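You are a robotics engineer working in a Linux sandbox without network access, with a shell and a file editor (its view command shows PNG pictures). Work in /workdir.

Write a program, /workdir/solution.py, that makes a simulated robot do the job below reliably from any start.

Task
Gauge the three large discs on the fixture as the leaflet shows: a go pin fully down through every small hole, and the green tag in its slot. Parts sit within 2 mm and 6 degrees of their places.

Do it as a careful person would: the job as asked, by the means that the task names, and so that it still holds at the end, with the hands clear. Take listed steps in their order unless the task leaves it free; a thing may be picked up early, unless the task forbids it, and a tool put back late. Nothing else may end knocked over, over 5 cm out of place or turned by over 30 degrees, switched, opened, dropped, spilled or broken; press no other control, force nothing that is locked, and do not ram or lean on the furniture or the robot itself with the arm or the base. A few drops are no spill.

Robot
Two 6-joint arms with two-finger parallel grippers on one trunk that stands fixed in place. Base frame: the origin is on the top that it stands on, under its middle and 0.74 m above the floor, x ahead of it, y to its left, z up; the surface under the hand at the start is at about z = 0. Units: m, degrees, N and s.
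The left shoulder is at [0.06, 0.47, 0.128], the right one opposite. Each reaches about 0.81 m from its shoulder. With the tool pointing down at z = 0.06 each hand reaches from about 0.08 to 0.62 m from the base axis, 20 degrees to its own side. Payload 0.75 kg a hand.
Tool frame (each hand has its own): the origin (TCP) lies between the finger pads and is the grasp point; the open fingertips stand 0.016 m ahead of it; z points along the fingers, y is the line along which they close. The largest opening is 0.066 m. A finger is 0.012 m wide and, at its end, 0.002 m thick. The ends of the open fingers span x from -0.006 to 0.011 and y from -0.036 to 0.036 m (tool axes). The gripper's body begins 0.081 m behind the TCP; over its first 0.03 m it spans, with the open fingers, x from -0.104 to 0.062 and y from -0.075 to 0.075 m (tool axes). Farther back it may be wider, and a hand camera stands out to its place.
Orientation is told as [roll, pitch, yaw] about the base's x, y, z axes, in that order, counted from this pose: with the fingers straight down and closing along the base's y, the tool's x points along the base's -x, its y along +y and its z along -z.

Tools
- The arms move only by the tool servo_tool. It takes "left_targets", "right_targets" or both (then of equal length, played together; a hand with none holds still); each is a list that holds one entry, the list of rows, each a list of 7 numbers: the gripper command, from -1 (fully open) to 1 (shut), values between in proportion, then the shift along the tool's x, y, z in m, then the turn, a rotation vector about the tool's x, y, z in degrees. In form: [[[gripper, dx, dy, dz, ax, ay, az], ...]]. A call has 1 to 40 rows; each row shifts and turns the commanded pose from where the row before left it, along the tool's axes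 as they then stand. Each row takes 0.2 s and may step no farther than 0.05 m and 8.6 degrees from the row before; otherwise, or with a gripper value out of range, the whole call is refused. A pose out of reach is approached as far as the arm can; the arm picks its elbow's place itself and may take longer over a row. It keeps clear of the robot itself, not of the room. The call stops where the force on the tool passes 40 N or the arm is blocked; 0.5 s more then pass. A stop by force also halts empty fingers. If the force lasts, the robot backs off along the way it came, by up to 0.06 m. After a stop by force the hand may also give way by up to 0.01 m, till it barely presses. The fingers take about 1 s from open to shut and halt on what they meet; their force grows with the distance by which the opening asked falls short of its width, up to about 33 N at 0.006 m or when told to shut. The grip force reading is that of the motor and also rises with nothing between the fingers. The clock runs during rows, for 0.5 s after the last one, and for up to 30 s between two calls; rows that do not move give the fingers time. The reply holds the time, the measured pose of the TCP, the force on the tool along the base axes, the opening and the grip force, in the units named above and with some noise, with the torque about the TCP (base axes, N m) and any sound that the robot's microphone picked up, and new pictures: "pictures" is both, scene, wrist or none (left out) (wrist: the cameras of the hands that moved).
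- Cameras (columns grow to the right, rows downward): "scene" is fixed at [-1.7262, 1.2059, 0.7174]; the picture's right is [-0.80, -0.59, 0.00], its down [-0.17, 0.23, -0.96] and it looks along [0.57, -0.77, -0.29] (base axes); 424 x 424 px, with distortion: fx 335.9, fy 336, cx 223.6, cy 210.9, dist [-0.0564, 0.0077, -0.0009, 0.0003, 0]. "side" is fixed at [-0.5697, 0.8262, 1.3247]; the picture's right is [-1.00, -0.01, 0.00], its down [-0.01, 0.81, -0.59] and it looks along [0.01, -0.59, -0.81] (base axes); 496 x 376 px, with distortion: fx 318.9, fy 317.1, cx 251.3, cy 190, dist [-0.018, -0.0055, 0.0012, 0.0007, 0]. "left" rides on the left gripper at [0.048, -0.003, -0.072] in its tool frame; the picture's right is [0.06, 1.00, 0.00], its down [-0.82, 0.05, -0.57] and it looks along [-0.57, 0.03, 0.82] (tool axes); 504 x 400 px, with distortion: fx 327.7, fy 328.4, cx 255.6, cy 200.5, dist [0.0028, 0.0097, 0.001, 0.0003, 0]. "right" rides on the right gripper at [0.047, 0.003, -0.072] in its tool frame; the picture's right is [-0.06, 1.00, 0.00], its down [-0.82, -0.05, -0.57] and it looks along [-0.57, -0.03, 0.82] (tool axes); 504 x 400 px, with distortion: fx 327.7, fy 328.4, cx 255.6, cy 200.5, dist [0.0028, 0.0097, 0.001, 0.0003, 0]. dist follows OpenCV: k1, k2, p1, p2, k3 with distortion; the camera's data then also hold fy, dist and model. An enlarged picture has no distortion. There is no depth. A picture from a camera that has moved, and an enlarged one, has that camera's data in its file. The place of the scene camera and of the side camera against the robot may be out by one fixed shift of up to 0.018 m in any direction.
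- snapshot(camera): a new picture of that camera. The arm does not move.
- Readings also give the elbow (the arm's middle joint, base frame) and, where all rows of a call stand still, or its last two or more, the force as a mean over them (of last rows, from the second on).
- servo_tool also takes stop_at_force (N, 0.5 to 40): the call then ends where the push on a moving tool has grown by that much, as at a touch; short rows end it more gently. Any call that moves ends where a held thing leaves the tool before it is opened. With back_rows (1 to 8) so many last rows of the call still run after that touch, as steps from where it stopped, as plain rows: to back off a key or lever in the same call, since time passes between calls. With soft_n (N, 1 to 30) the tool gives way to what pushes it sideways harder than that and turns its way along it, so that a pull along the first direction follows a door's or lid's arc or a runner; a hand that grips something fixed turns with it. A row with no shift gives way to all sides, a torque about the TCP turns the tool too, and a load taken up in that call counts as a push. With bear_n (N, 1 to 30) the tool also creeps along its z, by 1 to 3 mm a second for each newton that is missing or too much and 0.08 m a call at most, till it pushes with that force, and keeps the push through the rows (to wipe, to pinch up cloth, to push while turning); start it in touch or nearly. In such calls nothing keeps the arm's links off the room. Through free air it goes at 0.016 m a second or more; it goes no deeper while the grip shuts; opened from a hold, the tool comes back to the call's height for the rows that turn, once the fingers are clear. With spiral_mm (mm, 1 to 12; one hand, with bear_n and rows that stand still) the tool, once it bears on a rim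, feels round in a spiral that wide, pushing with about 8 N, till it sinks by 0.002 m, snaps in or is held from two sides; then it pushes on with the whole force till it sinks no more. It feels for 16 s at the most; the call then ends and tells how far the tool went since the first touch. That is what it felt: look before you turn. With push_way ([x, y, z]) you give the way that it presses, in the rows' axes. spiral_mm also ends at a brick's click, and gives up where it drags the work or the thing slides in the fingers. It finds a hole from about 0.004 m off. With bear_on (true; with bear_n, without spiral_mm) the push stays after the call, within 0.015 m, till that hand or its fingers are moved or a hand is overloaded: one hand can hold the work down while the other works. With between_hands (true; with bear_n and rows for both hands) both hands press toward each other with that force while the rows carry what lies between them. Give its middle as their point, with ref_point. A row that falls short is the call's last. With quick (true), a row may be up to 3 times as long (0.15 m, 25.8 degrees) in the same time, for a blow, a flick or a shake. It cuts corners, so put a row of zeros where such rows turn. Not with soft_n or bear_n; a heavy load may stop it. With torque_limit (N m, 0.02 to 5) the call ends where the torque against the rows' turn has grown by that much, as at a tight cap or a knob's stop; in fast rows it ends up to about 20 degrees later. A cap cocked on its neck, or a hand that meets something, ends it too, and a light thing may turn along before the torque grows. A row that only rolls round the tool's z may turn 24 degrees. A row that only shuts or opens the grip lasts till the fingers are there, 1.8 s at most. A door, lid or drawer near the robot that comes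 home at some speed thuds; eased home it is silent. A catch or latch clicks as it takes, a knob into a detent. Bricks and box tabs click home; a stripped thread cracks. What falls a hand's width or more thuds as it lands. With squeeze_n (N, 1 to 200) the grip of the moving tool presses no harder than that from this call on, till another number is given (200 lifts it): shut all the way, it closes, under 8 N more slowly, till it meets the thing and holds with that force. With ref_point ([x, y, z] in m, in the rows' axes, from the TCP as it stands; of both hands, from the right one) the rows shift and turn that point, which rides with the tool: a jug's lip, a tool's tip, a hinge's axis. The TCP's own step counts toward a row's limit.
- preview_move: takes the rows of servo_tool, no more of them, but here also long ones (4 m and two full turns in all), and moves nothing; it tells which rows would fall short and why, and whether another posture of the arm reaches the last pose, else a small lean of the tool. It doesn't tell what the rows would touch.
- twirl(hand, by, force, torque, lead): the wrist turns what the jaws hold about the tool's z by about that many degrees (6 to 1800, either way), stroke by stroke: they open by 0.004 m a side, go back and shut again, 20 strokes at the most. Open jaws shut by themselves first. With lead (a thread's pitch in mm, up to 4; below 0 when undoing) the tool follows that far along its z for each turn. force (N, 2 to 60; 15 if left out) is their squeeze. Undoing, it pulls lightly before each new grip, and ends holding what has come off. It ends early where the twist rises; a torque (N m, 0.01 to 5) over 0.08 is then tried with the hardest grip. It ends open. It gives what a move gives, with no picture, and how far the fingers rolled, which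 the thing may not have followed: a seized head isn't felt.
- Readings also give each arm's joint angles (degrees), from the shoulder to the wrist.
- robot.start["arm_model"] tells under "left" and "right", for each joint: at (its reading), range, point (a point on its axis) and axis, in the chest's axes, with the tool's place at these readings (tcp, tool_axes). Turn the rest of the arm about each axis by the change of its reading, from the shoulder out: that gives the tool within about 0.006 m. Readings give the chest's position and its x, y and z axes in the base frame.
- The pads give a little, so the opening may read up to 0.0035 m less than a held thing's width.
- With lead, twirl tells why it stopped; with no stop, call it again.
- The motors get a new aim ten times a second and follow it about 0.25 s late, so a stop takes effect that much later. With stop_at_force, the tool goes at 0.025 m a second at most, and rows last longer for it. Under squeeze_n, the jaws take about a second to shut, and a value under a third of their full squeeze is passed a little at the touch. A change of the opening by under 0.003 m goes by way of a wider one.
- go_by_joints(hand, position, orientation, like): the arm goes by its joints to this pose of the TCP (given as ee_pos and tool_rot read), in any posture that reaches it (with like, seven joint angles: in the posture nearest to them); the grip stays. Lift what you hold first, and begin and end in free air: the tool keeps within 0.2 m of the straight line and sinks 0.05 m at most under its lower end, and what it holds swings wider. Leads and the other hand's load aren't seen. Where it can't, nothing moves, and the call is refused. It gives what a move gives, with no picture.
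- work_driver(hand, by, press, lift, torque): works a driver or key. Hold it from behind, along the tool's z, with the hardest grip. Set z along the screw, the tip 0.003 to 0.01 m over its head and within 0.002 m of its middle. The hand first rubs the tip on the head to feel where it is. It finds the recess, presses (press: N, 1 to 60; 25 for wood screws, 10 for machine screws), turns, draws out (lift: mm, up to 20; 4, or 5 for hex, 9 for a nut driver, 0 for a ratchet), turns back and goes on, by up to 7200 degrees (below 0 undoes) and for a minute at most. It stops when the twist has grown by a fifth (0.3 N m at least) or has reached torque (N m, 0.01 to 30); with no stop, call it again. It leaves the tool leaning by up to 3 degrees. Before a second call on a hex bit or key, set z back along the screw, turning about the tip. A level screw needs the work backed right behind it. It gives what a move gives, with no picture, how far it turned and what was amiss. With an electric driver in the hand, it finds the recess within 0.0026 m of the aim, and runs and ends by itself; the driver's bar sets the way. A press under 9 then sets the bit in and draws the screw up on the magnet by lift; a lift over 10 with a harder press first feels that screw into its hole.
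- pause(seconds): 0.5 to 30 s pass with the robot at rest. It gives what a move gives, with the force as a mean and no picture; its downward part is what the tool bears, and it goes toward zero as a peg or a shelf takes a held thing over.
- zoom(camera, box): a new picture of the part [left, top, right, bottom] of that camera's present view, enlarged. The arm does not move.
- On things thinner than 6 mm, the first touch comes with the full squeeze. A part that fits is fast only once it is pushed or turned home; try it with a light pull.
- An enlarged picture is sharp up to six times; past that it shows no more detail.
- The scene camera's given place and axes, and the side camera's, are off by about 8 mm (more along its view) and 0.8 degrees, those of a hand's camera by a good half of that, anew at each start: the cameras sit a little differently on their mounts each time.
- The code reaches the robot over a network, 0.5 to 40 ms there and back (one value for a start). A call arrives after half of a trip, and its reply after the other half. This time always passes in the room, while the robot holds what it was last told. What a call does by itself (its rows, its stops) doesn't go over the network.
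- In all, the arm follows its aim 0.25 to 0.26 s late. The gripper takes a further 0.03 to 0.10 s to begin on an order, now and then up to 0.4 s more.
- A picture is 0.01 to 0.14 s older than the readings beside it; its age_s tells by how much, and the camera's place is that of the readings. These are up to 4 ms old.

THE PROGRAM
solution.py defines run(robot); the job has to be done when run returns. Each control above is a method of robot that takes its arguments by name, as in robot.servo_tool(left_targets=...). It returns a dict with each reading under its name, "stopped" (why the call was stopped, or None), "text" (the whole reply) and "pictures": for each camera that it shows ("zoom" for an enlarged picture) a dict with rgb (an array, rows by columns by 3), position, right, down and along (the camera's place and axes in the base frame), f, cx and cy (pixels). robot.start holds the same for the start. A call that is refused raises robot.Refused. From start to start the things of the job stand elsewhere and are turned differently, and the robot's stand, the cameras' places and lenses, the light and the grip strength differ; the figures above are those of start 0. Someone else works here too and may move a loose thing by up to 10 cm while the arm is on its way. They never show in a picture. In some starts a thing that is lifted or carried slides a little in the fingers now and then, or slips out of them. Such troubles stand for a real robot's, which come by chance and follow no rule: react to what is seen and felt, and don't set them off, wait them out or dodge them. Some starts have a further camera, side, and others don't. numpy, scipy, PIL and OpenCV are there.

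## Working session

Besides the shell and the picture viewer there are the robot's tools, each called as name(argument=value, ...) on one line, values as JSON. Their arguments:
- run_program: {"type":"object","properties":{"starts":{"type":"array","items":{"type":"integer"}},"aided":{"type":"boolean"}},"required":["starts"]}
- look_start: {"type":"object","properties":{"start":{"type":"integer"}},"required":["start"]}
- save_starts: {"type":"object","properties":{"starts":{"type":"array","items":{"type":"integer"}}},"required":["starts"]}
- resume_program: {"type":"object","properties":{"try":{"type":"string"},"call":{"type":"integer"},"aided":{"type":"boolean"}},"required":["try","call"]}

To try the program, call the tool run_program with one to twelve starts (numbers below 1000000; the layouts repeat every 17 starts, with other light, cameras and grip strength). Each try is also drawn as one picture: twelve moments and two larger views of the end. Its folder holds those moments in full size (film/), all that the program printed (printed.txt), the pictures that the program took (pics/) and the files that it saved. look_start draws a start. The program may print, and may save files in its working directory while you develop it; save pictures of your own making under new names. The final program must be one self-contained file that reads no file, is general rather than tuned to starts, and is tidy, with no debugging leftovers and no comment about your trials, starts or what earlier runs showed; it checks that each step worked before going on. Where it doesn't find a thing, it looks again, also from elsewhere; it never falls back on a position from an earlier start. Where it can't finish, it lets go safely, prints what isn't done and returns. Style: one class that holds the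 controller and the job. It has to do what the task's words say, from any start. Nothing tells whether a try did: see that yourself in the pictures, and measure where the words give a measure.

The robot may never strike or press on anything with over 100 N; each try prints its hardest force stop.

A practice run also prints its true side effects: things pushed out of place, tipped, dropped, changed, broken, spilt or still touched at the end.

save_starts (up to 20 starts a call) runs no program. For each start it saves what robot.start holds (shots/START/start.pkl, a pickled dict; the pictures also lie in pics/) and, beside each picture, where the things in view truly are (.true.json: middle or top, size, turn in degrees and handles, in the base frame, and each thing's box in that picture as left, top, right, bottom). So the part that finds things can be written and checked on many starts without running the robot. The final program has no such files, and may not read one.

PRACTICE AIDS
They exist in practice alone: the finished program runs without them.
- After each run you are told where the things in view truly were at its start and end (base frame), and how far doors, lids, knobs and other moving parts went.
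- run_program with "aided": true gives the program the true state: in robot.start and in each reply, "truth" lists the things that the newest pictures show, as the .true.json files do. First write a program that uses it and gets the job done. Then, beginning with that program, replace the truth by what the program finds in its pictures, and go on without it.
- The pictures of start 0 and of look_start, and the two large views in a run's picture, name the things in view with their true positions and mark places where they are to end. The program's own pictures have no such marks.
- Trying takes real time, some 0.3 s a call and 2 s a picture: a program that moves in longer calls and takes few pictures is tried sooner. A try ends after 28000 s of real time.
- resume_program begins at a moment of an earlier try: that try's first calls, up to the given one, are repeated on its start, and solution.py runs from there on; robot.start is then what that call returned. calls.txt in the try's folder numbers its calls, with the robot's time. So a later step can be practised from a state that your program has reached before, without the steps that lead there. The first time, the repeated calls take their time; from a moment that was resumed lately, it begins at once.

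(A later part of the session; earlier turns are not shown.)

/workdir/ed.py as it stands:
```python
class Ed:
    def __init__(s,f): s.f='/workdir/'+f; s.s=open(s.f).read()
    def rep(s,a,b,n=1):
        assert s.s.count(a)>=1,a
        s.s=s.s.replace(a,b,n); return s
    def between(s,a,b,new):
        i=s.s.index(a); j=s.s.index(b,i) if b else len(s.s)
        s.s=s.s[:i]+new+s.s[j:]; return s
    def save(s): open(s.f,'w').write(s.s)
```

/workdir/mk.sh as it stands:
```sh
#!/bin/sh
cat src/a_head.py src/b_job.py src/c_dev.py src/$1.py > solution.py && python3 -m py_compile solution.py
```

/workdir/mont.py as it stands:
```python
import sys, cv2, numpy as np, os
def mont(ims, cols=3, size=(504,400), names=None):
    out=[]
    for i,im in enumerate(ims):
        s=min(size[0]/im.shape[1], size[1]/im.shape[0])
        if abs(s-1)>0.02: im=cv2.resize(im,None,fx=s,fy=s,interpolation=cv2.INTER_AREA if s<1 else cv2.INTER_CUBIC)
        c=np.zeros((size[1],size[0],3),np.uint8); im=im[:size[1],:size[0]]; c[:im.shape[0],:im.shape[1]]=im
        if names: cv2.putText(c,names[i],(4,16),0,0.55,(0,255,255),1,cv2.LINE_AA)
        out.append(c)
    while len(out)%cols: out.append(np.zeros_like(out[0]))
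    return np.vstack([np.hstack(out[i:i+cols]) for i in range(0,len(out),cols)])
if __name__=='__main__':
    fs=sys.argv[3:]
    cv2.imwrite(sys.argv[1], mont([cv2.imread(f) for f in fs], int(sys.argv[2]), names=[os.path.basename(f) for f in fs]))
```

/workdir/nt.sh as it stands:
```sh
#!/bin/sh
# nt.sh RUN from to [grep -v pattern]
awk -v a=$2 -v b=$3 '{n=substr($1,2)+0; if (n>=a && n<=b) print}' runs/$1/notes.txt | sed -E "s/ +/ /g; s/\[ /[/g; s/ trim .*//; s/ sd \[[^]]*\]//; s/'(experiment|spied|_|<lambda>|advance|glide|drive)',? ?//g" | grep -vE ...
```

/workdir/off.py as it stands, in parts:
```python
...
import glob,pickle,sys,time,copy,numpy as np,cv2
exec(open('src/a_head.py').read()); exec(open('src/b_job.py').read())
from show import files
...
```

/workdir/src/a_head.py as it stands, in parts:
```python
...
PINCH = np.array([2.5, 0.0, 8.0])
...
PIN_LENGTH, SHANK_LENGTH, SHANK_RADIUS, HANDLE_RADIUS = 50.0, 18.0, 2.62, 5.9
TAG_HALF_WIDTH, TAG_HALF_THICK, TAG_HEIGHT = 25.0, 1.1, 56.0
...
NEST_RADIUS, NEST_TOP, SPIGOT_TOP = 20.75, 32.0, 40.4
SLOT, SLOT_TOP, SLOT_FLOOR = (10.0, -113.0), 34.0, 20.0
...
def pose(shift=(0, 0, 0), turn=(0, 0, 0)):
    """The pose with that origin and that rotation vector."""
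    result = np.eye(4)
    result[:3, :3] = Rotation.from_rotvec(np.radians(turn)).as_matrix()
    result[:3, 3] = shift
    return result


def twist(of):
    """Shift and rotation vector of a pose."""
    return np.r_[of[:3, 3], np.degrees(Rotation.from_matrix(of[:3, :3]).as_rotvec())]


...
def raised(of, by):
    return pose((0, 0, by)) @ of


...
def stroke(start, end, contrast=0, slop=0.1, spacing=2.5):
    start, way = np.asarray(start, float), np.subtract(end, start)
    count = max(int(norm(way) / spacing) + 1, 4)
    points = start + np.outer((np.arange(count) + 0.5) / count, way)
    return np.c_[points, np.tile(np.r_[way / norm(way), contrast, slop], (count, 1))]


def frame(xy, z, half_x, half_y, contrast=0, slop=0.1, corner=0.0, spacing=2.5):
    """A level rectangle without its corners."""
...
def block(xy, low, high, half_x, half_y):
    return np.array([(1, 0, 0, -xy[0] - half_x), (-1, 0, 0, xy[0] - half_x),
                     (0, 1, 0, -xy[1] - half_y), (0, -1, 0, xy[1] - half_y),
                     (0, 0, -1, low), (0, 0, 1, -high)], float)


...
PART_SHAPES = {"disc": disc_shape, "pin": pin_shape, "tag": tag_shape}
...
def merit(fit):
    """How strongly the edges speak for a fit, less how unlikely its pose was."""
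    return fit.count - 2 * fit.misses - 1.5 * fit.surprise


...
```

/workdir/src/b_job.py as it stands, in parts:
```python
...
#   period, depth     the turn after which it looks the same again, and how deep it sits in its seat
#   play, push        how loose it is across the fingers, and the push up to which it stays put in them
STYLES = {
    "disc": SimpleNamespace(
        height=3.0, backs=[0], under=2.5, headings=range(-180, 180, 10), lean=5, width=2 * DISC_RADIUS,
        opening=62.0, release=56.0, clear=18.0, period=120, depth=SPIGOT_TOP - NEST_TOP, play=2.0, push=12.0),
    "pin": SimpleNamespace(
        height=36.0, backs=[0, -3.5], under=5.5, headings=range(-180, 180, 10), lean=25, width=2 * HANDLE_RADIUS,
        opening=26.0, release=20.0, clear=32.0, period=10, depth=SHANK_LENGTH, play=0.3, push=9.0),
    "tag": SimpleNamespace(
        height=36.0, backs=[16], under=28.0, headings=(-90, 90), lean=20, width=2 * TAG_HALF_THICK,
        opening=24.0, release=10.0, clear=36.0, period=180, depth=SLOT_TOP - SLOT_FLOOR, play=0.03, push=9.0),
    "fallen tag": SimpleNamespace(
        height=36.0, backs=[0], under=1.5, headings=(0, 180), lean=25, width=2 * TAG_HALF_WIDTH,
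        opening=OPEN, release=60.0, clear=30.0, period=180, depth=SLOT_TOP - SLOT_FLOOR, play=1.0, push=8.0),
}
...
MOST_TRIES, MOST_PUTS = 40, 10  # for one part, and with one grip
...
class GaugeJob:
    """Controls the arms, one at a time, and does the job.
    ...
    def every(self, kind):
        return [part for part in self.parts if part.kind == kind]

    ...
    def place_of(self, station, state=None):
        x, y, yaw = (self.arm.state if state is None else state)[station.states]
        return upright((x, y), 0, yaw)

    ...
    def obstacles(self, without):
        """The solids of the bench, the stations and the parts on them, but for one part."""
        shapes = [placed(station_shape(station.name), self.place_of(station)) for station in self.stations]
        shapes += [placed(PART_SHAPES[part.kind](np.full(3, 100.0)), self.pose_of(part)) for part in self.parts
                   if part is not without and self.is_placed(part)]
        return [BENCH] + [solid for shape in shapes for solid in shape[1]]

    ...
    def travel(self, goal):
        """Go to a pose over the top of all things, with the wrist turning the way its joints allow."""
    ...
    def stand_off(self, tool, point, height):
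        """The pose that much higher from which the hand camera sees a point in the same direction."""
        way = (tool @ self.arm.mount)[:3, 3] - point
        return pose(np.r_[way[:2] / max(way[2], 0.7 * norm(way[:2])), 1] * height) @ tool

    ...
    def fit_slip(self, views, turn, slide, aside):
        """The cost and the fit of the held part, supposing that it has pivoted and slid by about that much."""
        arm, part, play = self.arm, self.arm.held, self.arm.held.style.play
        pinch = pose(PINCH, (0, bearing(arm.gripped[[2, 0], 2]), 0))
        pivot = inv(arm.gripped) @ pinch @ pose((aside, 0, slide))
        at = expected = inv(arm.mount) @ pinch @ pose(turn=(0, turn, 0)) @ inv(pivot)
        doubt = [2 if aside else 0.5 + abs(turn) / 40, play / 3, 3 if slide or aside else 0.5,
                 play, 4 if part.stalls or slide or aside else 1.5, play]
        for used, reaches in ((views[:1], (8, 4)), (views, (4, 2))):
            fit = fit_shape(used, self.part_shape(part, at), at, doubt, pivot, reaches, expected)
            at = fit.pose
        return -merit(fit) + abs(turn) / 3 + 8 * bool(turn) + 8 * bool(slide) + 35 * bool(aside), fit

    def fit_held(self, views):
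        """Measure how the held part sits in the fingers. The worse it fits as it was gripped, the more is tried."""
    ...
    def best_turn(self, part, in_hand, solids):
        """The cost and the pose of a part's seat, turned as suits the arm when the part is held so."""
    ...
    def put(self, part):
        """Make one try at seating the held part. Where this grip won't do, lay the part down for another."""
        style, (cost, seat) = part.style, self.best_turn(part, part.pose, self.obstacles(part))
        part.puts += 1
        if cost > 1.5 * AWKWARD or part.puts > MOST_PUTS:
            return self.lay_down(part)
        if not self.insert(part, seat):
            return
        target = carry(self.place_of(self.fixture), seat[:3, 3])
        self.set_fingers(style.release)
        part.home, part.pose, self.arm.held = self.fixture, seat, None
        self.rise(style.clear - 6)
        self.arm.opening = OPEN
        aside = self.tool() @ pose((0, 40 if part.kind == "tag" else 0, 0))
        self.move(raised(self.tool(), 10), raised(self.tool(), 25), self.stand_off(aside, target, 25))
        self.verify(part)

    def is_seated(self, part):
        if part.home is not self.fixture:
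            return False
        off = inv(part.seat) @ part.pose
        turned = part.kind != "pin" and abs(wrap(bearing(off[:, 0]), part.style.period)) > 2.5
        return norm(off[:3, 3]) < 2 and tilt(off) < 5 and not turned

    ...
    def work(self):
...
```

View /workdir/my/a.png

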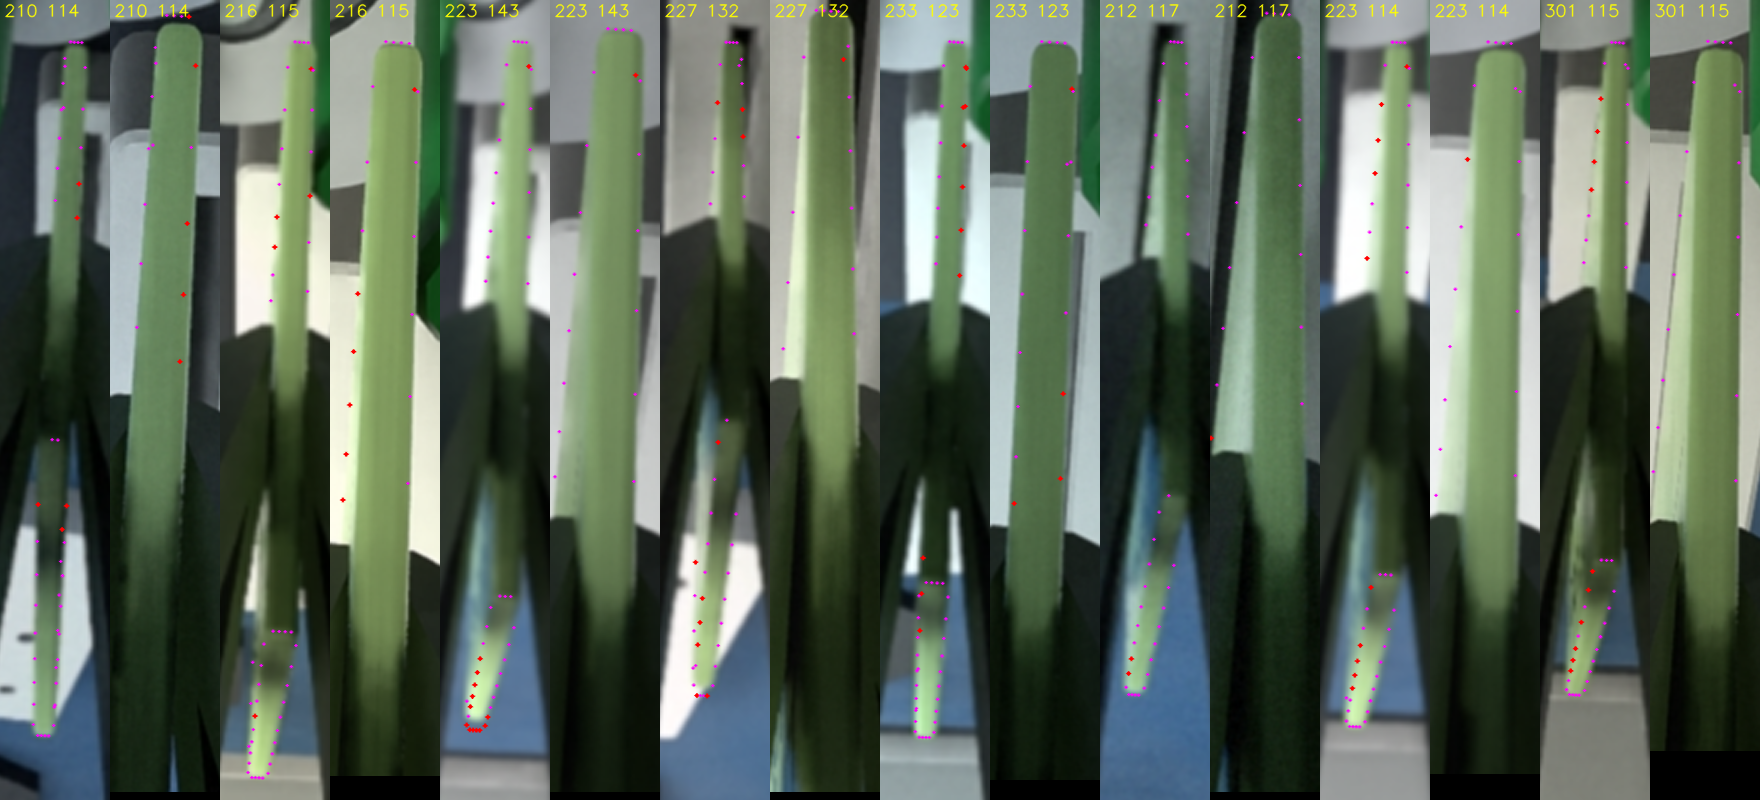

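```bash
cd /workdir && cat > t39.py <<'E'
exec(open('off.py').read())
L=pickle.load(open('my/taglooks.pkl','rb'))
old_shape=tag_shape
def variant(spacing,n,inset,slop):
    def shape(eye):
        near_x, near_y = np.copysign([TAG_HALF_THICK, TAG_HALF_WIDTH], eye[:2])
        edges = [frame((0, 0), z, TAG_HALF_THICK, TAG_HALF_WIDTH, 0, slop, 0.3, spacing) for z in (0, TAG_HEIGHT)]
        edges = [e[np.abs(e[:,3])<0.5] for e in edges]
        edges += [stroke((*xy, 1), (*xy, TAG_HEIGHT - 1), 0, slop, spacing) for xy in ((near_x, -near_y), (-near_x, near_y))]
        edges += [stroke((-.5,y,z),(.5,y,z),0,0.15,1/(n-.5)) for y in (inset-TAG_HALF_WIDTH,TAG_HALF_WIDTH-inset) for z in (inset,TAG_HEIGHT-inset)]
        return edges, [block((0, 0), inset, TAG_HEIGHT-inset, TAG_HALF_THICK, TAG_HALF_WIDTH-inset)]
    return shape
VAR={'old':old_shape,'a':variant(14,8,0.15,0.15),'b':variant(14,8,0.15,0.3),'c':variant(5,12,0.15,0.15),'d':variant(14,12,0.15,0.3)}
REAL=('029_start223','031_start306','033_start237','030_start212')
P=pose(PINCH)
for name in sys.argv[1:]:
    PART_SHAPES['tag']=VAR[name]; rng=np.random.default_rng(0); nul=[]; syn=[]; fs=[]; sh=[]
    for k,(d,i,jd,V) in enumerate(L):
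        J=GaugeJob.__new__(GaugeJob); J.__dict__.update(copy.deepcopy(jd))
        for v in V: v.rgb=v.rgb.astype(np.float32)
        part=J.arm.held; part.stalls=[]; g=J.arm.gripped
        ok=J.fit_held(V); e=twist(inv(g)@part.pose)[[1,2,3]]
        if d in REAL:
            if k%3==0 or '237' not in d: print('  real',d,i,ok,J.arm.gripped is not g,e.round(1))
            continue
        nul.append(e); sh.append(J.fit_slip(V,0,0,0)[1].share)
        if J.arm.gripped is not g or not ok: print('  FALSE',d,i,ok,e.round(1))
        if k%3==0:
            s,t=rng.uniform(2,7),rng.choice([0,0,1])*rng.uniform(0,8)
            J.arm.gripped=part.pose=P@pose(turn=(0,-t,0))@inv(P)@g@pose((0,0,s))
            ok=J.fit_held(V); syn.append([s,t,ok,*twist(inv(g)@part.pose)[[1,2,3]]])
    nul=np.array(nul); syn=np.array(syn)
    print(name,'null mean',nul.mean(0),'sd',nul.std(0),'max',abs(nul).max(0),'share min',np.sort(sh)[:4])
    print('   syn good',((abs(syn[:,3])<0.8)&(abs(syn[:,5])<2)&(syn[:,2]>0)).mean(),'median',np.median(abs(syn[:,3:]),0),'ok',syn[:,2].mean())
    print(syn[np.argsort(syn[:,1])].round(1).T)
E
(OMP_NUM_THREADS=1 python t39.py old a > my/f0.txt 2>&1 &  OMP_NUM_THREADS=1 python t39.py b d > my/f1.txt 2>&1; wait); cat my/f0.txt my/f1.txt
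```

```text
  real 029_start223 143 True True [ 2.9 -1.7  6.2]
  real 030_start212 115 True False [ 0.  -0.2  0.1]
  real 030_start212 117 True True [ 1.3 -2.2  2.6]
  FALSE 031_start302 115 True [ 7.1 -3.3 12.5]
  real 031_start306 119 True False [-0.  -0.3 -0.2]
  real 031_start306 121 True True [ 2.8 -3.   3.2]
  real 033_start237 150 True False [-0.1 -0.2 -0. ]
  real 033_start237 156 True False [ 1.6 -1.7  2.8]
  real 033_start237 164 True False [ 1.5 -1.7  2.8]
  real 033_start237 174 True False [ 1.5 -1.7  2.8]
  real 033_start237 186 True False [ 1.4 -1.6  2.6]
  real 033_start237 198 True False [ 1.3 -1.7  2.5]
  FALSE 033_start314 157 True [4.4 2.6 7.7]
old null mean [ 0.04 -0.25  0.23] sd [0.87 0.44 1.43] max [ 7.11  3.32 12.49] share min [0.79 0.8  0.81 0.81]
   syn good 0.7428571428571429 median [0.23 0.32 0.24] ok 1.0
[[ 5.2  2.1  6.6  4.7  2.2  2.9  5.2  2.1  6.7  3.6  3.9  5.6  2.4  6.5  3.7  4.9  6.7  3.8  3.2  4.9  5.9  2.3  5.9  5.8  4.   5.4  3.5  5.1  6.8  5.4  2.8  6.1  5.7  5.4  4.1]
 [ 0.   0.   0.   0.   0.   0.   0.   0.   0.   0.   0.   0.   0.   0.   0.   0.   0.   0.   0.   0.   0.   0.   0.   0.   0.7  1.1  3.4  3.5  4.   5.2  6.4  6.9  7.5  7.5  8. ]
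 [ 1.   1.   1.   1.   1.   1.   1.   1.   1.   1.   1.   1.   1.   1.   1.   1.   1.   1.   1.   1.   1.   1.   1.   1.   1.   1.   1.   1.   1.   1.   1.   1.   1.   1.   1. ]
 [ 4.8 -0.2 -0.8 -0.7  4.4 -0.1 -0.1  0.   0.1  0.1  0.  -0.6  0.   0.2  3.3 -0.3  1.1  4.3  0.   4.6  0.   0.1 -0.2 -0.1  0.2  0.3 -0.5  4.5 -0.  -0.7 -0.2 -0.5 -0.1  5.8  5.4]
 [ 3.  -0.2 -0.2 -0.2  2.5 -0.3  0.4 -0.2 -0.4 -0.3 -0.3 -0.3 -0.2 -0.2  1.8 -0.2  0.2  2.6 -0.2  2.8 -0.3 -0.3 -0.6 -0.6 -0.2 -0.1 -0.   2.7 -0.6 -0.5 -0.4 -0.3 -0.6  3.7  2.9]
 [10.6 -0.1 -0.5 -0.2  7.5 -0.1 -0.7 -0.3  0.1  0.2  0.  -0.3  0.1 -0.   5.1  0.   2.4  7.6  0.1  7.9  0.1  0.2 -0.1  0.1  0.2  0.3 -0.4  7.8  0.1 -1.6 -0.7 -0.2  0.   9.8  8.8]]
  real 029_start223 143 True True [-0.3 -3.5  0.7]
  real 030_start212 115 True False [0.5 0.1 0.2]
  real 030_start212 117 True True [ 1.4 -2.2  2.1]
  real 031_start306 119 True False [ 0.4 -0.1 -0.2]
  real 031_start306 121 True True [-2.  -5.2 -3.5]
  real 033_start237 150 True False [ 0.3  0.1 -0.1]
  real 033_start237 156 True False [ 1.9 -1.5  2.8]
  real 033_start237 164 True False [ 1.9 -1.5  2.8]
  real 033_start237 174 True False [ 1.8 -1.5  2.8]
  real 033_start237 186 True False [ 1.7 -1.4  2.7]
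  real 033_start237 198 True False [ 1.7 -1.4  2.6]
a null mean [ 0.3  -0.01  0.05] sd [0.32 0.17 0.22] max [1.06 0.82 1.14] share min [0.88 0.88 0.9  0.9 ]
   syn good 0.8 median [0.58 0.15 0.32] ok 1.0
[[ 5.2  2.1  6.6  4.7  2.2  2.9  5.2  2.1  6.7  3.6  3.9  5.6  2.4  6.5  3.7  4.9  6.7  3.8  3.2  4.9  5.9  2.3  5.9  5.8  4.   5.4  3.5  5.1  6.8  5.4  2.8  6.1  5.7  5.4  4.1]
 [ 0.   0.   0.   0.   0.   0.   0.   0.   0.   0.   0.   0.   0.   0.   0.   0.   0.   0.   0.   0.   0.   0.   0.   0.   0.7  1.1  3.4  3.5  4.   5.2  6.4  6.9  7.5  7.5  8. ]
 [ 1.   1.   1.   1.   1.   1.   1.   1.   1.   1.   1.   1.   1.   1.   1.   1.   1.   1.   1.   1.   1.   1.   1.   1.   1.   1.   1.   1.   1.   1.   1.   1.   1.   1.   1. ]
 [-0.1  1.4 -0.4 -0.2  2.   0.4  0.1  0.6  0.5  0.7  0.3 -0.3  0.7  0.7  0.3  0.2  0.3  0.6  0.8  0.6  0.6  0.9  0.2  2.4  0.6  0.8 -0.   4.9  0.3 -0.1  0.  -0.1  2.3  0.6  4.1]
 [-0.   0.8 -0.   0.   1.1 -0.  -0.1  0.3 -0.1  0.2 -0.1 -0.1  0.3  0.1 -0.   0.1 -0.4  0.1  0.3  0.1  0.2  0.3 -0.3  0.9  0.1  0.1  0.2  3.  -0.3 -0.1 -0.2 -0.1  0.9  0.2  2.1]
 [-0.2  2.4 -0.4 -0.1  3.1 -0.1  0.1  0.6  0.1  0.8 -0.  -0.3  0.8 -0.  -0.1  0.1  0.1  0.2  0.9  0.1  0.5  1.2 -0.   3.6  0.2  0.3 -0.4  7.7  0.1 -0.9 -1.2 -0.3  3.4  0.1  6.2]]
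  real 029_start223 143 True True [-0.3 -3.6  0.7]
  real 030_start212 115 True False [0.4 0.1 0.1]
  real 030_start212 117 True True [ 1.1 -2.4  1.4]
  real 031_start306 119 True False [ 0.4 -0.1 -0.2]
  real 031_start306 121 True True [-2.  -5.3 -3.6]
  real 033_start237 150 True False [ 0.3  0.1 -0.1]
  real 033_start237 156 True False [ 1.9 -1.5  2.8]
  real 033_start237 164 True False [ 1.9 -1.5  2.8]
  real 033_start237 174 True False [ 1.8 -1.5  2.8]
  real 033_start237 186 True False [ 1.7 -1.4  2.7]
  real 033_start237 198 True False [ 1.7 -1.4  2.6]
b null mean [ 0.3  -0.01  0.05] sd [0.32 0.17 0.22] max [1.05 0.82 1.14] share min [0.9  0.93 0.94 0.94]
   syn good 0.7428571428571429 median [0.63 0.19 0.34] ok 1.0
[[ 5.2  2.1  6.6  4.7  2.2  2.9  5.2  2.1  6.7  3.6  3.9  5.6  2.4  6.5  3.7  4.9  6.7  3.8  3.2  4.9  5.9  2.3  5.9  5.8  4.   5.4  3.5  5.1  6.8  5.4  2.8  6.1  5.7  5.4  4.1]
 [ 0.   0.   0.   0.   0.   0.   0.   0.   0.   0.   0.   0.   0.   0.   0.   0.   0.   0.   0.   0.   0.   0.   0.   0.   0.7  1.1  3.4  3.5  4.   5.2  6.4  6.9  7.5  7.5  8. ]
 [ 1.   1.   1.   1.   1.   1.   1.   1.   1.   1.   1.   1.   1.   1.   1.   1.   1.   1.   1.   1.   1.   1.   1.   1.   1.   1.   1.   1.   1.   1.   1.   1.   1.   1.   1. ]
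 [-0.1  2.3 -0.4 -0.2  2.   0.3  0.   0.7  0.5  0.9  0.3 -0.2  0.7  0.7  0.3  0.2  1.6  0.6  0.7  0.6  0.6  0.7  0.2  2.4  0.6  0.7 -0.   4.9  0.3  4.3 -0.  -2.6  0.4  0.6  1.8]
 [-0.1  1.3 -0.   0.   1.  -0.  -0.1  0.3 -0.1  0.4 -0.1 -0.1  0.3  0.1 -0.1  0.   0.4  0.1  0.3  0.1  0.2  0.2 -0.3  0.9  0.1  0.1  0.2  3.  -0.3  2.7 -0.2 -1.3 -0.2  0.2  0.6]
 [-0.2  4.3 -0.4 -0.1  3.1 -0.1  0.1  0.8  0.1  1.3 -0.  -0.3  0.8 -0.  -0.1  0.1  2.4  0.2  0.9  0.1  0.7  0.8 -0.   3.5  0.2  0.3 -0.4  7.7  0.1  9.5 -1.3 -4.4  0.1  0.1  2.7]]
  real 029_start223 143 True True [-0.4 -3.6  0.7]
  real 030_start212 115 True False [0.4 0.1 0.1]
  real 030_start212 117 True True [ 1.1 -2.4  1.4]
  real 031_start306 119 True False [ 0.4 -0.1 -0.2]
  real 031_start306 121 True True [-2.  -5.2 -3.6]
  real 033_start237 150 True False [ 0.3  0.1 -0.1]
  real 033_start237 156 True False [ 1.9 -1.5  2.8]
  real 033_start237 164 True False [ 1.9 -1.5  2.8]
  real 033_start237 174 True False [ 1.8 -1.5  2.8]
  real 033_start237 186 True False [ 1.7 -1.4  2.7]
  real 033_start237 198 True False [ 1.7 -1.4  2.6]
d null mean [ 0.31 -0.    0.05] sd [0.33 0.18 0.22] max [1.09 0.81 1.14] share min [0.88 0.91 0.94 0.95]
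   syn good 0.7142857142857143 median [0.65 0.2  0.35] ok 1.0
[[ 5.2  2.1  6.6  4.7  2.2  2.9  5.2  2.1  6.7  3.6  3.9  5.6  2.4  6.5  3.7  4.9  6.7  3.8  3.2  4.9  5.9  2.3  5.9  5.8  4.   5.4  3.5  5.1  6.8  5.4  2.8  6.1  5.7  5.4  4.1]
 [ 0.   0.   0.   0.   0.   0.   0.   0.   0.   0.   0.   0.   0.   0.   0.   0.   0.   0.   0.   0.   0.   0.   0.   0.   0.7  1.1  3.4  3.5  4.   5.2  6.4  6.9  7.5  7.5  8. ]
 [ 1.   1.   1.   1.   1.   1.   1.   1.   1.   1.   1.   1.   1.   1.   1.   1.   1.   1.   1.   1.   1.   1.   1.   1.   1.   1.   1.   1.   1.   1.   1.   1.   1.   1.   1. ]
 [-0.   2.2 -0.4 -0.2  0.4  0.4  0.   2.5  0.5  1.   0.3  0.7  0.7  0.7  0.3  0.2  1.6  0.6  0.8  0.6  0.7  0.7  0.2  2.4  0.6  0.8  0.   4.9  0.4  2.5  0.  -2.5  0.4  4.   4.2]
 [-0.   1.3 -0.   0.   0.  -0.  -0.1  1.6 -0.1  0.4 -0.1  0.4  0.3  0.1 -0.   0.1  0.4  0.1  0.3  0.1  0.2  0.2 -0.3  0.9  0.1  0.2  0.2  3.  -0.3  1.4 -0.2 -1.2 -0.2 -1.5  2.1]
 [-0.2  4.2 -0.4 -0.1  0.2 -0.1  0.1  5.8  0.1  1.3 -0.   1.   0.8 -0.  -0.1  0.1  2.4  0.2  0.9  0.1  0.7  0.8 -0.   3.6  0.2  0.3 -0.4  7.7  0.1  6.  -1.3 -4.1  0.1  9.1  6.2]]
```

```bash
cd /workdir && python - <<'E'
from ed import Ed
e=Ed('src/b_job.py')
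e.rep('''#   play, push        how loose it is across the fingers, and the push up to which it stays put in them
''','''#   play, swing       how loose it is across the fingers, and how readily it pivots between them
#   push              the push up to which it stays put in them
''')
e.rep('''depth=SPIGOT_TOP - NEST_TOP, play=2.0, push=12.0),''','''depth=SPIGOT_TOP - NEST_TOP,
        play=2.0, swing=1.0, push=12.0),''')
e.rep('''depth=SHANK_LENGTH, play=0.3, push=9.0),''','''depth=SHANK_LENGTH,
        play=0.3, swing=1.0, push=9.0),''')
e.rep('''depth=SLOT_TOP - SLOT_FLOOR, play=0.03, push=9.0),''','''depth=SLOT_TOP - SLOT_FLOOR,
        play=0.03, swing=0.25, push=9.0),''')
e.rep('''depth=SLOT_TOP - SLOT_FLOOR, play=1.0, push=8.0),''','''depth=SLOT_TOP - SLOT_FLOOR,
        play=1.0, swing=1.0, push=8.0),''')
e.rep('''        arm, part, play = self.arm, self.arm.held, self.arm.held.style.play
''','''        arm, part = self.arm, self.arm.held
        play, swing = part.style.play, part.style.swing
''')
e.rep('''play, 4 if part.stalls or slide or aside else 1.5, play]''','''play, swing * (4 if part.stalls or slide or aside else 1.5), play]''')
e.rep('''return -merit(fit) + abs(turn) / 3 + 8 * bool(turn) + 8 * bool(slide)''','''return -merit(fit) + (abs(turn) / 3 + 8 * bool(turn)) / swing + 8 * bool(slide)''')
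e.save()
E
sed -i 's/part=J.arm.held; part.stalls=\[\]/part=J.arm.held; part.style=STYLES["tag"]; part.stalls=[]/; s/^    print(syn\[np.argsort.*/    print(syn[np.argsort(syn[:,1])].round(1).T[[1,3,5]])/' t39.py
(OMP_NUM_THREADS=1 python t39.py old a > my/f0.txt 2>&1 &  OMP_NUM_THREADS=1 python t39.py c > my/f1.txt 2>&1; wait); cat my/f0.txt my/f1.txt
```

```text
  real 029_start223 143 True True [-0.6 -3.6  0.6]
  real 030_start212 115 True False [ 0.  -0.2  0. ]
  real 030_start212 117 True True [ 0.6 -2.7  1. ]
  real 031_start306 119 True False [ 0.  -0.3 -0.1]
  real 031_start306 121 True True [ 1.5 -3.8  1.2]
  real 033_start237 150 True False [-0.1 -0.2 -0. ]
  real 033_start237 156 True True [ 0.1 -2.7 -0.4]
  real 033_start237 164 True True [ 0.4 -2.5  0.6]
  real 033_start237 174 True True [ 0.4 -2.4  0.6]
  real 033_start237 186 True True [ 0.3 -2.5  0.3]
  real 033_start237 198 True True [ 0.4 -2.4  0.5]
old null mean [-0.09 -0.25  0.02] sd [0.29 0.16 0.12] max [0.93 0.97 0.52] share min [0.79 0.79 0.79 0.8 ]
   syn good 0.7714285714285715 median [0.2  0.29 0.15] ok 1.0
[[ 0.   0.   0.   0.   0.   0.   0.   0.   0.   0.   0.   0.   0.   0.   0.   0.   0.   0.   0.   0.   0.   0.   0.   0.   0.7  1.1  3.4  3.5  4.   5.2  6.4  6.9  7.5  7.5  8. ]
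 [-0.3 -0.2 -0.8 -0.7 -0.1 -0.1 -0.1  0.   0.1  0.1  0.  -0.6  0.   0.2 -0.1 -0.3 -0.2  0.2  0.   0.1  0.   0.1 -0.2 -0.1  0.2  0.3 -0.5 -0.9 -2.7 -1.4 -1.4 -3.4 -3.2 -2.4 -3.4]
 [-0.2 -0.1 -0.4 -0.1  0.2 -0.1 -0.6 -0.1  0.1  0.2  0.  -0.3  0.  -0.  -0.1  0.   0.   0.1  0.1  0.1  0.1  0.2 -0.1  0.1  0.1  0.2 -0.6 -2.1 -4.8 -3.8 -4.1 -5.4 -6.3 -5.6 -6.6]]
  real 029_start223 143 True True [-0.3 -3.5  0.7]
  FALSE 029_start227 132 True [1.1 0.1 1.1]
  real 030_start212 115 True False [0.4 0.1 0. ]
  real 030_start212 117 True True [ 0.7 -2.6  0.6]
  real 031_start306 119 True False [ 0.4 -0.1 -0.2]
  real 031_start306 121 True True [ 0.3 -4.   0.4]
  real 033_start237 150 True False [ 0.3  0.1 -0.1]
  real 033_start237 156 True True [ 0.5 -2.4 -0.3]
  real 033_start237 164 True True [ 0.8 -2.2  0.4]
  real 033_start237 174 True True [ 0.8 -2.2  0.5]
  real 033_start237 186 True True [ 0.7 -2.1  0.3]
  real 033_start237 198 True True [ 0.7 -2.1  0.4]
a null mean [ 0.29 -0.01  0.03] sd [0.31 0.17 0.18] max [1.12 0.81 1.09] share min [0.88 0.88 0.88 0.88]
   syn good 0.8 median [0.49 0.13 0.21] ok 1.0
[[ 0.   0.   0.   0.   0.   0.   0.   0.   0.   0.   0.   0.   0.   0.   0.   0.   0.   0.   0.   0.   0.   0.   0.   0.   0.7  1.1  3.4  3.5  4.   5.2  6.4  6.9  7.5  7.5  8. ]
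 [-0.1  0.2 -0.4 -0.2  0.4  0.4  0.1  0.5  0.5  0.5  0.3 -0.3  0.5  0.7  0.3  0.2  0.3  0.6  0.5  0.6  0.5  0.5  0.2  0.4  0.6  0.7 -0.  -0.4 -2.2 -0.8  0.4 -3.5 -2.5  2.7 -2.7]
 [-0.2  0.  -0.4 -0.1  0.2 -0.1  0.1  0.2  0.1  0.3 -0.  -0.3  0.3 -0.  -0.1  0.1  0.1  0.2  0.3  0.1  0.3  0.3 -0.   0.1  0.2  0.3 -0.4 -2.1 -4.8 -3.3 -0.1 -6.1 -5.9 -7.5 -6.3]]
  real 029_start223 143 True True [-0.3 -3.5  0.7]
  FALSE 029_start227 132 True [1.1 0.2 1.1]
  real 030_start212 115 True False [0.4 0.1 0. ]
  real 030_start212 117 True True [ 1.  -2.4  1.1]
  real 031_start306 119 True False [ 0.4 -0.1 -0.2]
  real 031_start306 121 True True [ 0.8 -3.7  1.1]
  real 033_start237 150 True False [ 0.3  0.1 -0.1]
  real 033_start237 156 True True [ 0.5 -2.4 -0.3]
  real 033_start237 164 True True [ 0.8 -2.2  0.4]
  real 033_start237 174 True True [ 0.8 -2.1  0.6]
  real 033_start237 186 True True [ 0.7 -2.1  0.4]
  real 033_start237 198 True True [ 0.8 -2.   0.7]
c null mean [ 0.3  -0.    0.02] sd [0.32 0.17 0.18] max [1.14 0.82 1.1 ] share min [0.82 0.85 0.86 0.87]
   syn good 0.8571428571428571 median [0.4  0.13 0.14] ok 1.0
[[ 0.   0.   0.   0.   0.   0.   0.   0.   0.   0.   0.   0.   0.   0.   0.   0.   0.   0.   0.   0.   0.   0.   0.   0.   0.7  1.1  3.4  3.5  4.   5.2  6.4  6.9  7.5  7.5  8. ]
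 [-0.   0.3 -0.4 -0.2  0.4  0.4  0.1  0.5  0.5  0.5  0.3 -0.2  0.5  0.7  0.4  0.2  0.3  0.6  0.5  0.6  0.4  0.5  0.2  0.4  0.7  0.8 -0.  -0.4 -2.2 -0.8 -0.8 -2.9  0.4  0.6  0.4]
 [-0.2  0.1 -0.4 -0.1  0.2 -0.1  0.1  0.2  0.1  0.1 -0.  -0.3  0.3 -0.  -0.1  0.1  0.1  0.2  0.3  0.1  0.   0.3 -0.   0.1  0.2  0.3 -0.4 -2.1 -4.9 -3.3 -3.7 -5.1  0.1  0.1  0.1]]
```

```bash
cd /workdir && grep -v -E "servo_tool$|snapshot$|zoom$" runs/032_start315/calls.txt | head; P=runs/032_start315/pics; python mont.py my/a.png 4 $P/689_left.png $P/697_right.png $P/710_right.png $P/729_right.png $P/781_right.png $P/787_right.png $P/795_right.png $P/907_right.png $P/926_right.png $P/932_right.png $P/937_right.png $P/940_right.png; python -c "
import cv2;im=cv2.imread('my/a.png');cv2.imwrite('my/a.png',cv2.resize(im,None,fx=.8,fy=.8,interpolation=cv2.INTER_AREA))"; W=230 ./nt.sh 033_start314 775 890 "see (left|right)" | tail -50
```

```text
[777 p214] settle True 3 from [-0.1 0.7 -0.6] to [0.2 -0.7 -0.2] [0.1 0.2 0.2]
[780 p214] ease (0.2 -0.7 18.3 F1) (-0.1 0.1 15.7 F4) (0.0 0.6 13.4 F5) (0.2 -0.2 13.3 F9)
[781 p214] ease (0.0 -0.0 -6.7 F9) (-1.2 -1.4 0.1 F-5)
[781 p214] ===== tag 1 from left t 915.2
[781 p214] LAY tag 1 lean 27.84
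[782 p214] settle True 0 from [-3.2 -0.5 -0.2] to [-3.2 -0.5 -0.2] [0.1 -0.2 -0.7]
[786 p214] ease (-3.2 -0.5 19.8 F3) (-2.6 -0.1 15.0 F3) (-1.5 0.1 8.3 F3) (-1.3 -0.3 5.9 F5) (-0.6 -0.5 5.7 F9)
[787 p214] fingers 66.0 65.7 0.0
[790 p214] ease (-0.0 0.0 -30.0 F4) (1.5 -2.1 -16.4 F-7) (1.6 -2.0 -7.4 F-6) (1.8 -1.3 1.4 F-6)
[790 p214] LAY done True [203. -96. 23.] tilt 82 way 74
[790 p214] ===== tag 1 from None t 936.3
[790 p214] SEARCH tag 1
[792 p215] stray 1156 0.78 [210. -65.9 22. ] tilt 91 way 74
[795 p217] stray 696 0.78 [207.3 -64.9 24.4] tilt 91 way 74
[795 p217] PLAN left tag cost 2.43 lean 40.0 heading 73.73 q [62. 28. 103. 77. 33. 74.] strain 0.02 gap 9.13
[795 p217] PLAN right tag cost 1.94 lean 55.0 heading 73.1 q [72. 48. 56. -0. 111. -1.] strain 0.25 gap 21.8
[795 p217] ===== tag 1 from fixture t 948.2
[796 p217] PLAN right tag cost 1.94 lean 55.0 heading 73.1 q [72. 48. 56. -0. 111. -1.] strain 0.25 gap 21.8
[799 p219] stray 1 0.72 [188.2 -64.7 26.1] tilt 89 way 73 moved [1.2 1.7 1.2 -1.8 -0.5 0.5]
[801 p219] settle True 1 from [-0.9 -0.7 -10.7] to [0.3 0.9 -2. ] [-0.2 0.1 -0. ]
[803 p221] stray 1 0.69 [188. -63.9 26.7] tilt 86 way 73 moved [0.5 0.6 0.7 -2.4 0.2 0.5]
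[804 p221] settle True 1 from [0.6 0.8 -2.9] to [-0.7 0. -0. ] [-0.1 -0. 0.1]
[813 p221] ease (-0.6 -0.1 37.9 F1) (-0.4 -0.1 35.0 F4) (-0.5 -0.4 31.2 F4) (-0.2 -0.1 26.8 F4) (-0.1 0.1 22.3 F3) (0.1 0.5 17.9 F5) (0.1 0.7 12.8 F3) (-0.2 -0.6 8.3 F4) (-0.3 -0.2 3.8 F4) (0.0 0.1 -1.1 F3)
[814 p221] fingers 0 1.3 32.6
[816 p223] stray 1 0.62 [187.5 -64.7 26.1] tilt 87 way 73 moved [0.2 -0.6 -1. 0.3 -0. 0.2]
[818 p223] ease (0.0 -0.0 -13.0 F5) (0.5 -0.2 -5.8 F-6) (0.3 0.0 1.0 F-6)
[818 p223] ===== tag 1 from right t 978.0
[821 p225] held tag 55 null 53 8 0.37 best 53 8 0.37 moved [0. -0. 0.2 -0. -0.5 -0. ] foot [25. 0. 39.2] w 1.3
[824 p225] settle True 2 from [-2.1 -1. 2.4] to [-0.8 -0.7 -0.9] [0.1 -0.1 0.1]
[826 p227] held tag 1 null 57 4 0.34 best 57 4 0.34 moved [0.1 -0. 0.2 -0. -0.5 -0. ] foot [25.1 0. 39.2] w 1.3
[827 p227] settle True 1 from [-1.1 -0.3 -1.1] to [0.4 -0.4 0.2] [-0. 0. -0.2]
[834 p227] ease (0.4 -0.4 18.7 F3) (0.4 -0.0 17.0 F5) (1.2 1.0 16.8 F7) (1.3 1.2 16.8 F6) (1.2 1.4 16.6 F8) (1.1 1.6 16.5 F9) (0.8 1.7 16.5 F9) (0.6 1.7 16.5 F10)
[836 p227] ease (0.0 0.0 -6.0 F10) (-0.8 0.0 -1.5 F-6) (-0.9 0.4 0.7 F-6)
[836 p227] ===== tag 1 from right t 999.9
[839 p229] held tag 55 null 53 6 0.13 best 53 6 0.13 moved [0.1 -0. 0.1 -0. -1. -0. ] foot [24.8 0. 39.3] w 1.3
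[841 p229] settle True 1 from [-1.9 0.5 0.3] to [0.7 0.3 0.7] [0.1 0.1 -0.2]
[843 p231] held tag 55 null 51 6 0.63 best 51 6 0.63 moved [-0. 0. 0.1 -0. -1.7 0. ] foot [24.3 0. 39.6] w 1.3
[844 p231] settle True 1 from [0.6 0.7 0.7] to [0.3 0.2 0.6] [-0.1 -0.2 0.1]
[855 p231] ease (0.4 0.3 19.1 F3) (-0.4 0.2 15.8 F4) (0.1 0.6 13.8 F5) (-0.3 1.2 11.7 F4) (-0.1 1.2 8.7 F5) (-0.5 1.1 6.3 F4) (-0.3 1.4 3.6 F6) (-0.2 1.3 3.6 F7) (-0.1 1.5 3.4 F8) (-0.1 1.4 3.3 F8) (-0.1 1.4 3.3 F8) (-0.0 1.3 3.2 
[858 p231] ease (0.0 0.1 -16.8 F10) (0.1 -0.2 -13.0 F-8) (0.2 0.1 -5.7 F-8) (0.9 0.3 1.4 F-7)
[858 p231] ===== tag 1 from right t 1021.4
[861 p233] held tag 55 null 46 11 0.29 best 46 11 0.29 moved [0.1 0. 0.1 -0. -1.2 -0. ] foot [24.7 0. 39.4] w 1.3
[863 p233] settle True 1 from [-1.9 0.1 -1.1] to [-0.3 -0.6 -1.8] [-0. 0.3 0. ]
[865 p235] held tag 155 null 45 14 0.42 best 45 14 0.42 moved [0.1 0. 0.1 -0. -1. -0. ] foot [24.9 0. 39.3] w 1.3
[867 p235] settle True 2 from [-0.4 -0.7 -2.1] to [-0.5 0. -0.5] [-0. -0.2 -0. ]
[875 p235] ease (-0.5 0.1 18.0 F4) (-0.3 0.4 15.8 F4) (-0.0 0.6 14.0 F5) (-0.3 1.0 10.9 F4) (-0.3 1.0 8.4 F4) (-0.4 1.0 5.5 F5) (-0.6 1.0 2.8 F4) (-0.4 1.0 2.6 F7) (-0.1 1.4 2.5 F9)
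[876 p235] fingers 10.0 10.3 0.1
[880 p235] ease (0.0 0.1 -30.0 F2) (-0.6 -0.7 -20.5 F-7) (-0.1 -0.6 -11.8 F-6) (0.3 -0.4 -3.8 F-7) (1.2 -0.3 0.5 F-7)
[882 p236] measure tag 1 True 40 [0.91 0.76 0.56 0.67] 0.91 [-0. 0. 0.4 -0.3 -0.9 179.9]
```

View /workdir/my/a.png

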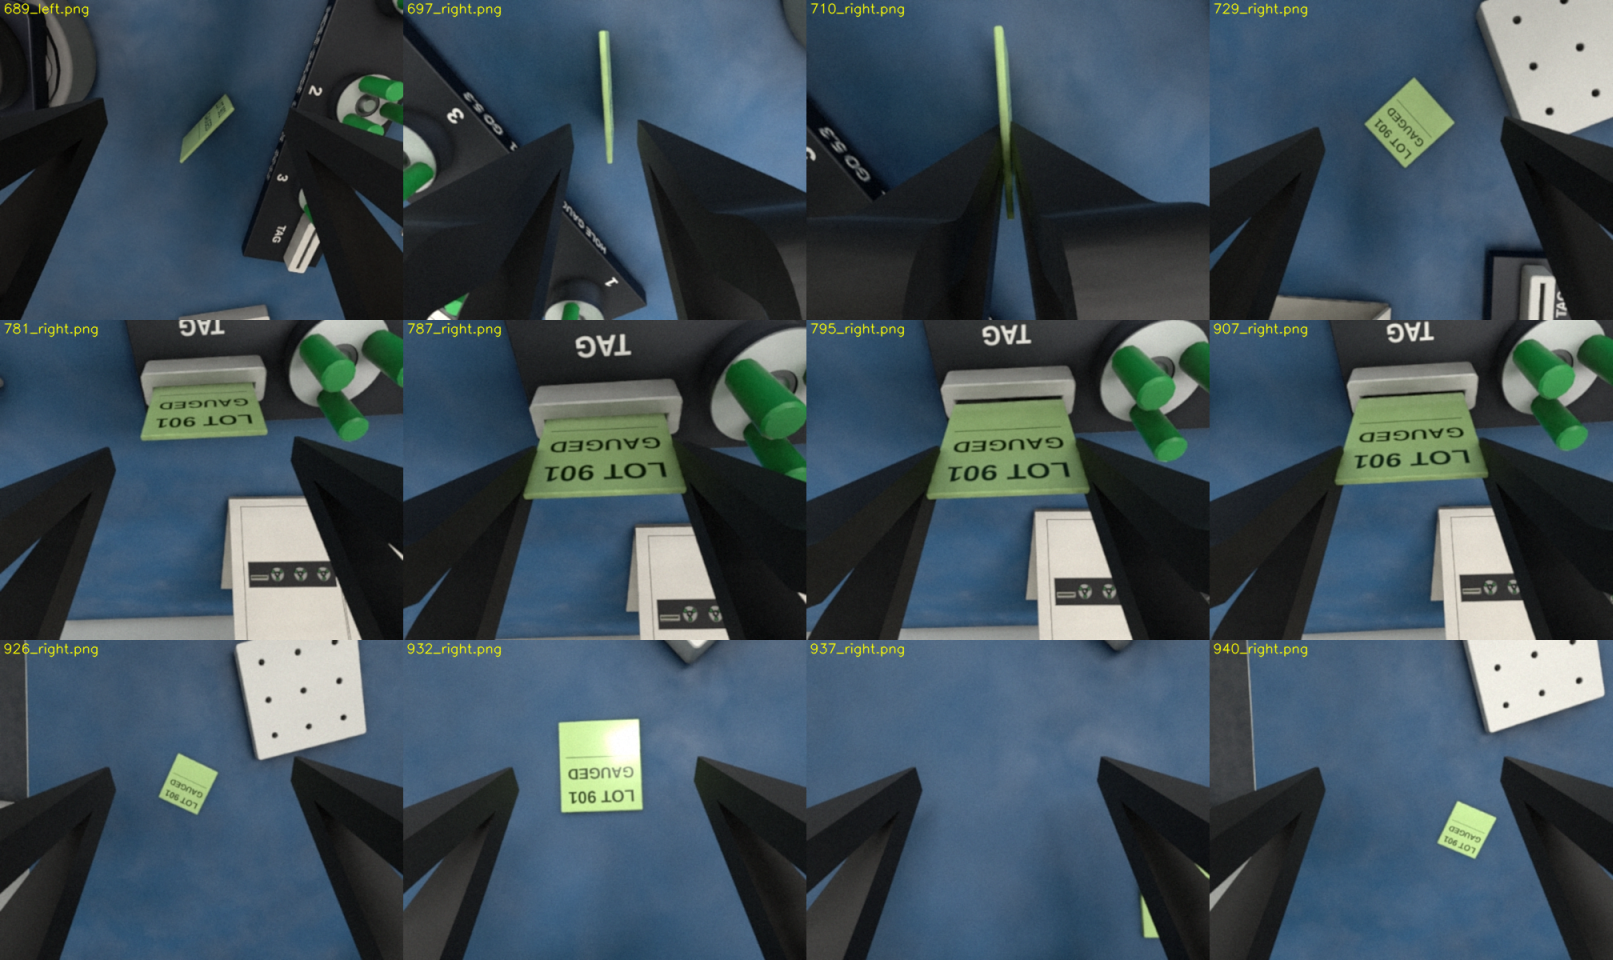

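```bash
cd /workdir && python - <<'E'
from ed import Ed
e=Ed('src/b_job.py')
e.rep('''        part.home, part.pose, self.arm.held = self.fixture, seat, None
''','''        part.home, part.pose, part.style, self.arm.held = self.fixture, seat, STYLES[part.kind], None
''')
e.save()
E
cat > src/e12.py <<'E'


def experiment(self):
    GaugeJob.unseated = lambda self: [p for p in self.every("tag") if not self.is_seated(p)]
    old = GaugeJob.put
    done = []
    def put(self, part):
        if not done:
            done.append(1)
            style, (cost, seat) = part.style, self.best_turn(part, part.pose, self.obstacles(part))
            mouth = raised(self.place_of(self.fixture) @ seat, style.depth)
            self.travel(self.stand_off(mouth @ inv(part.pose), mouth[:3, 3], 42))
            part.puts = MOST_PUTS
        return old(self, part)
    GaugeJob.put = put
    self.work()
    print("tries", self.parts[-1].tries)
E
./mk.sh e12
```

```text
(no output)
```

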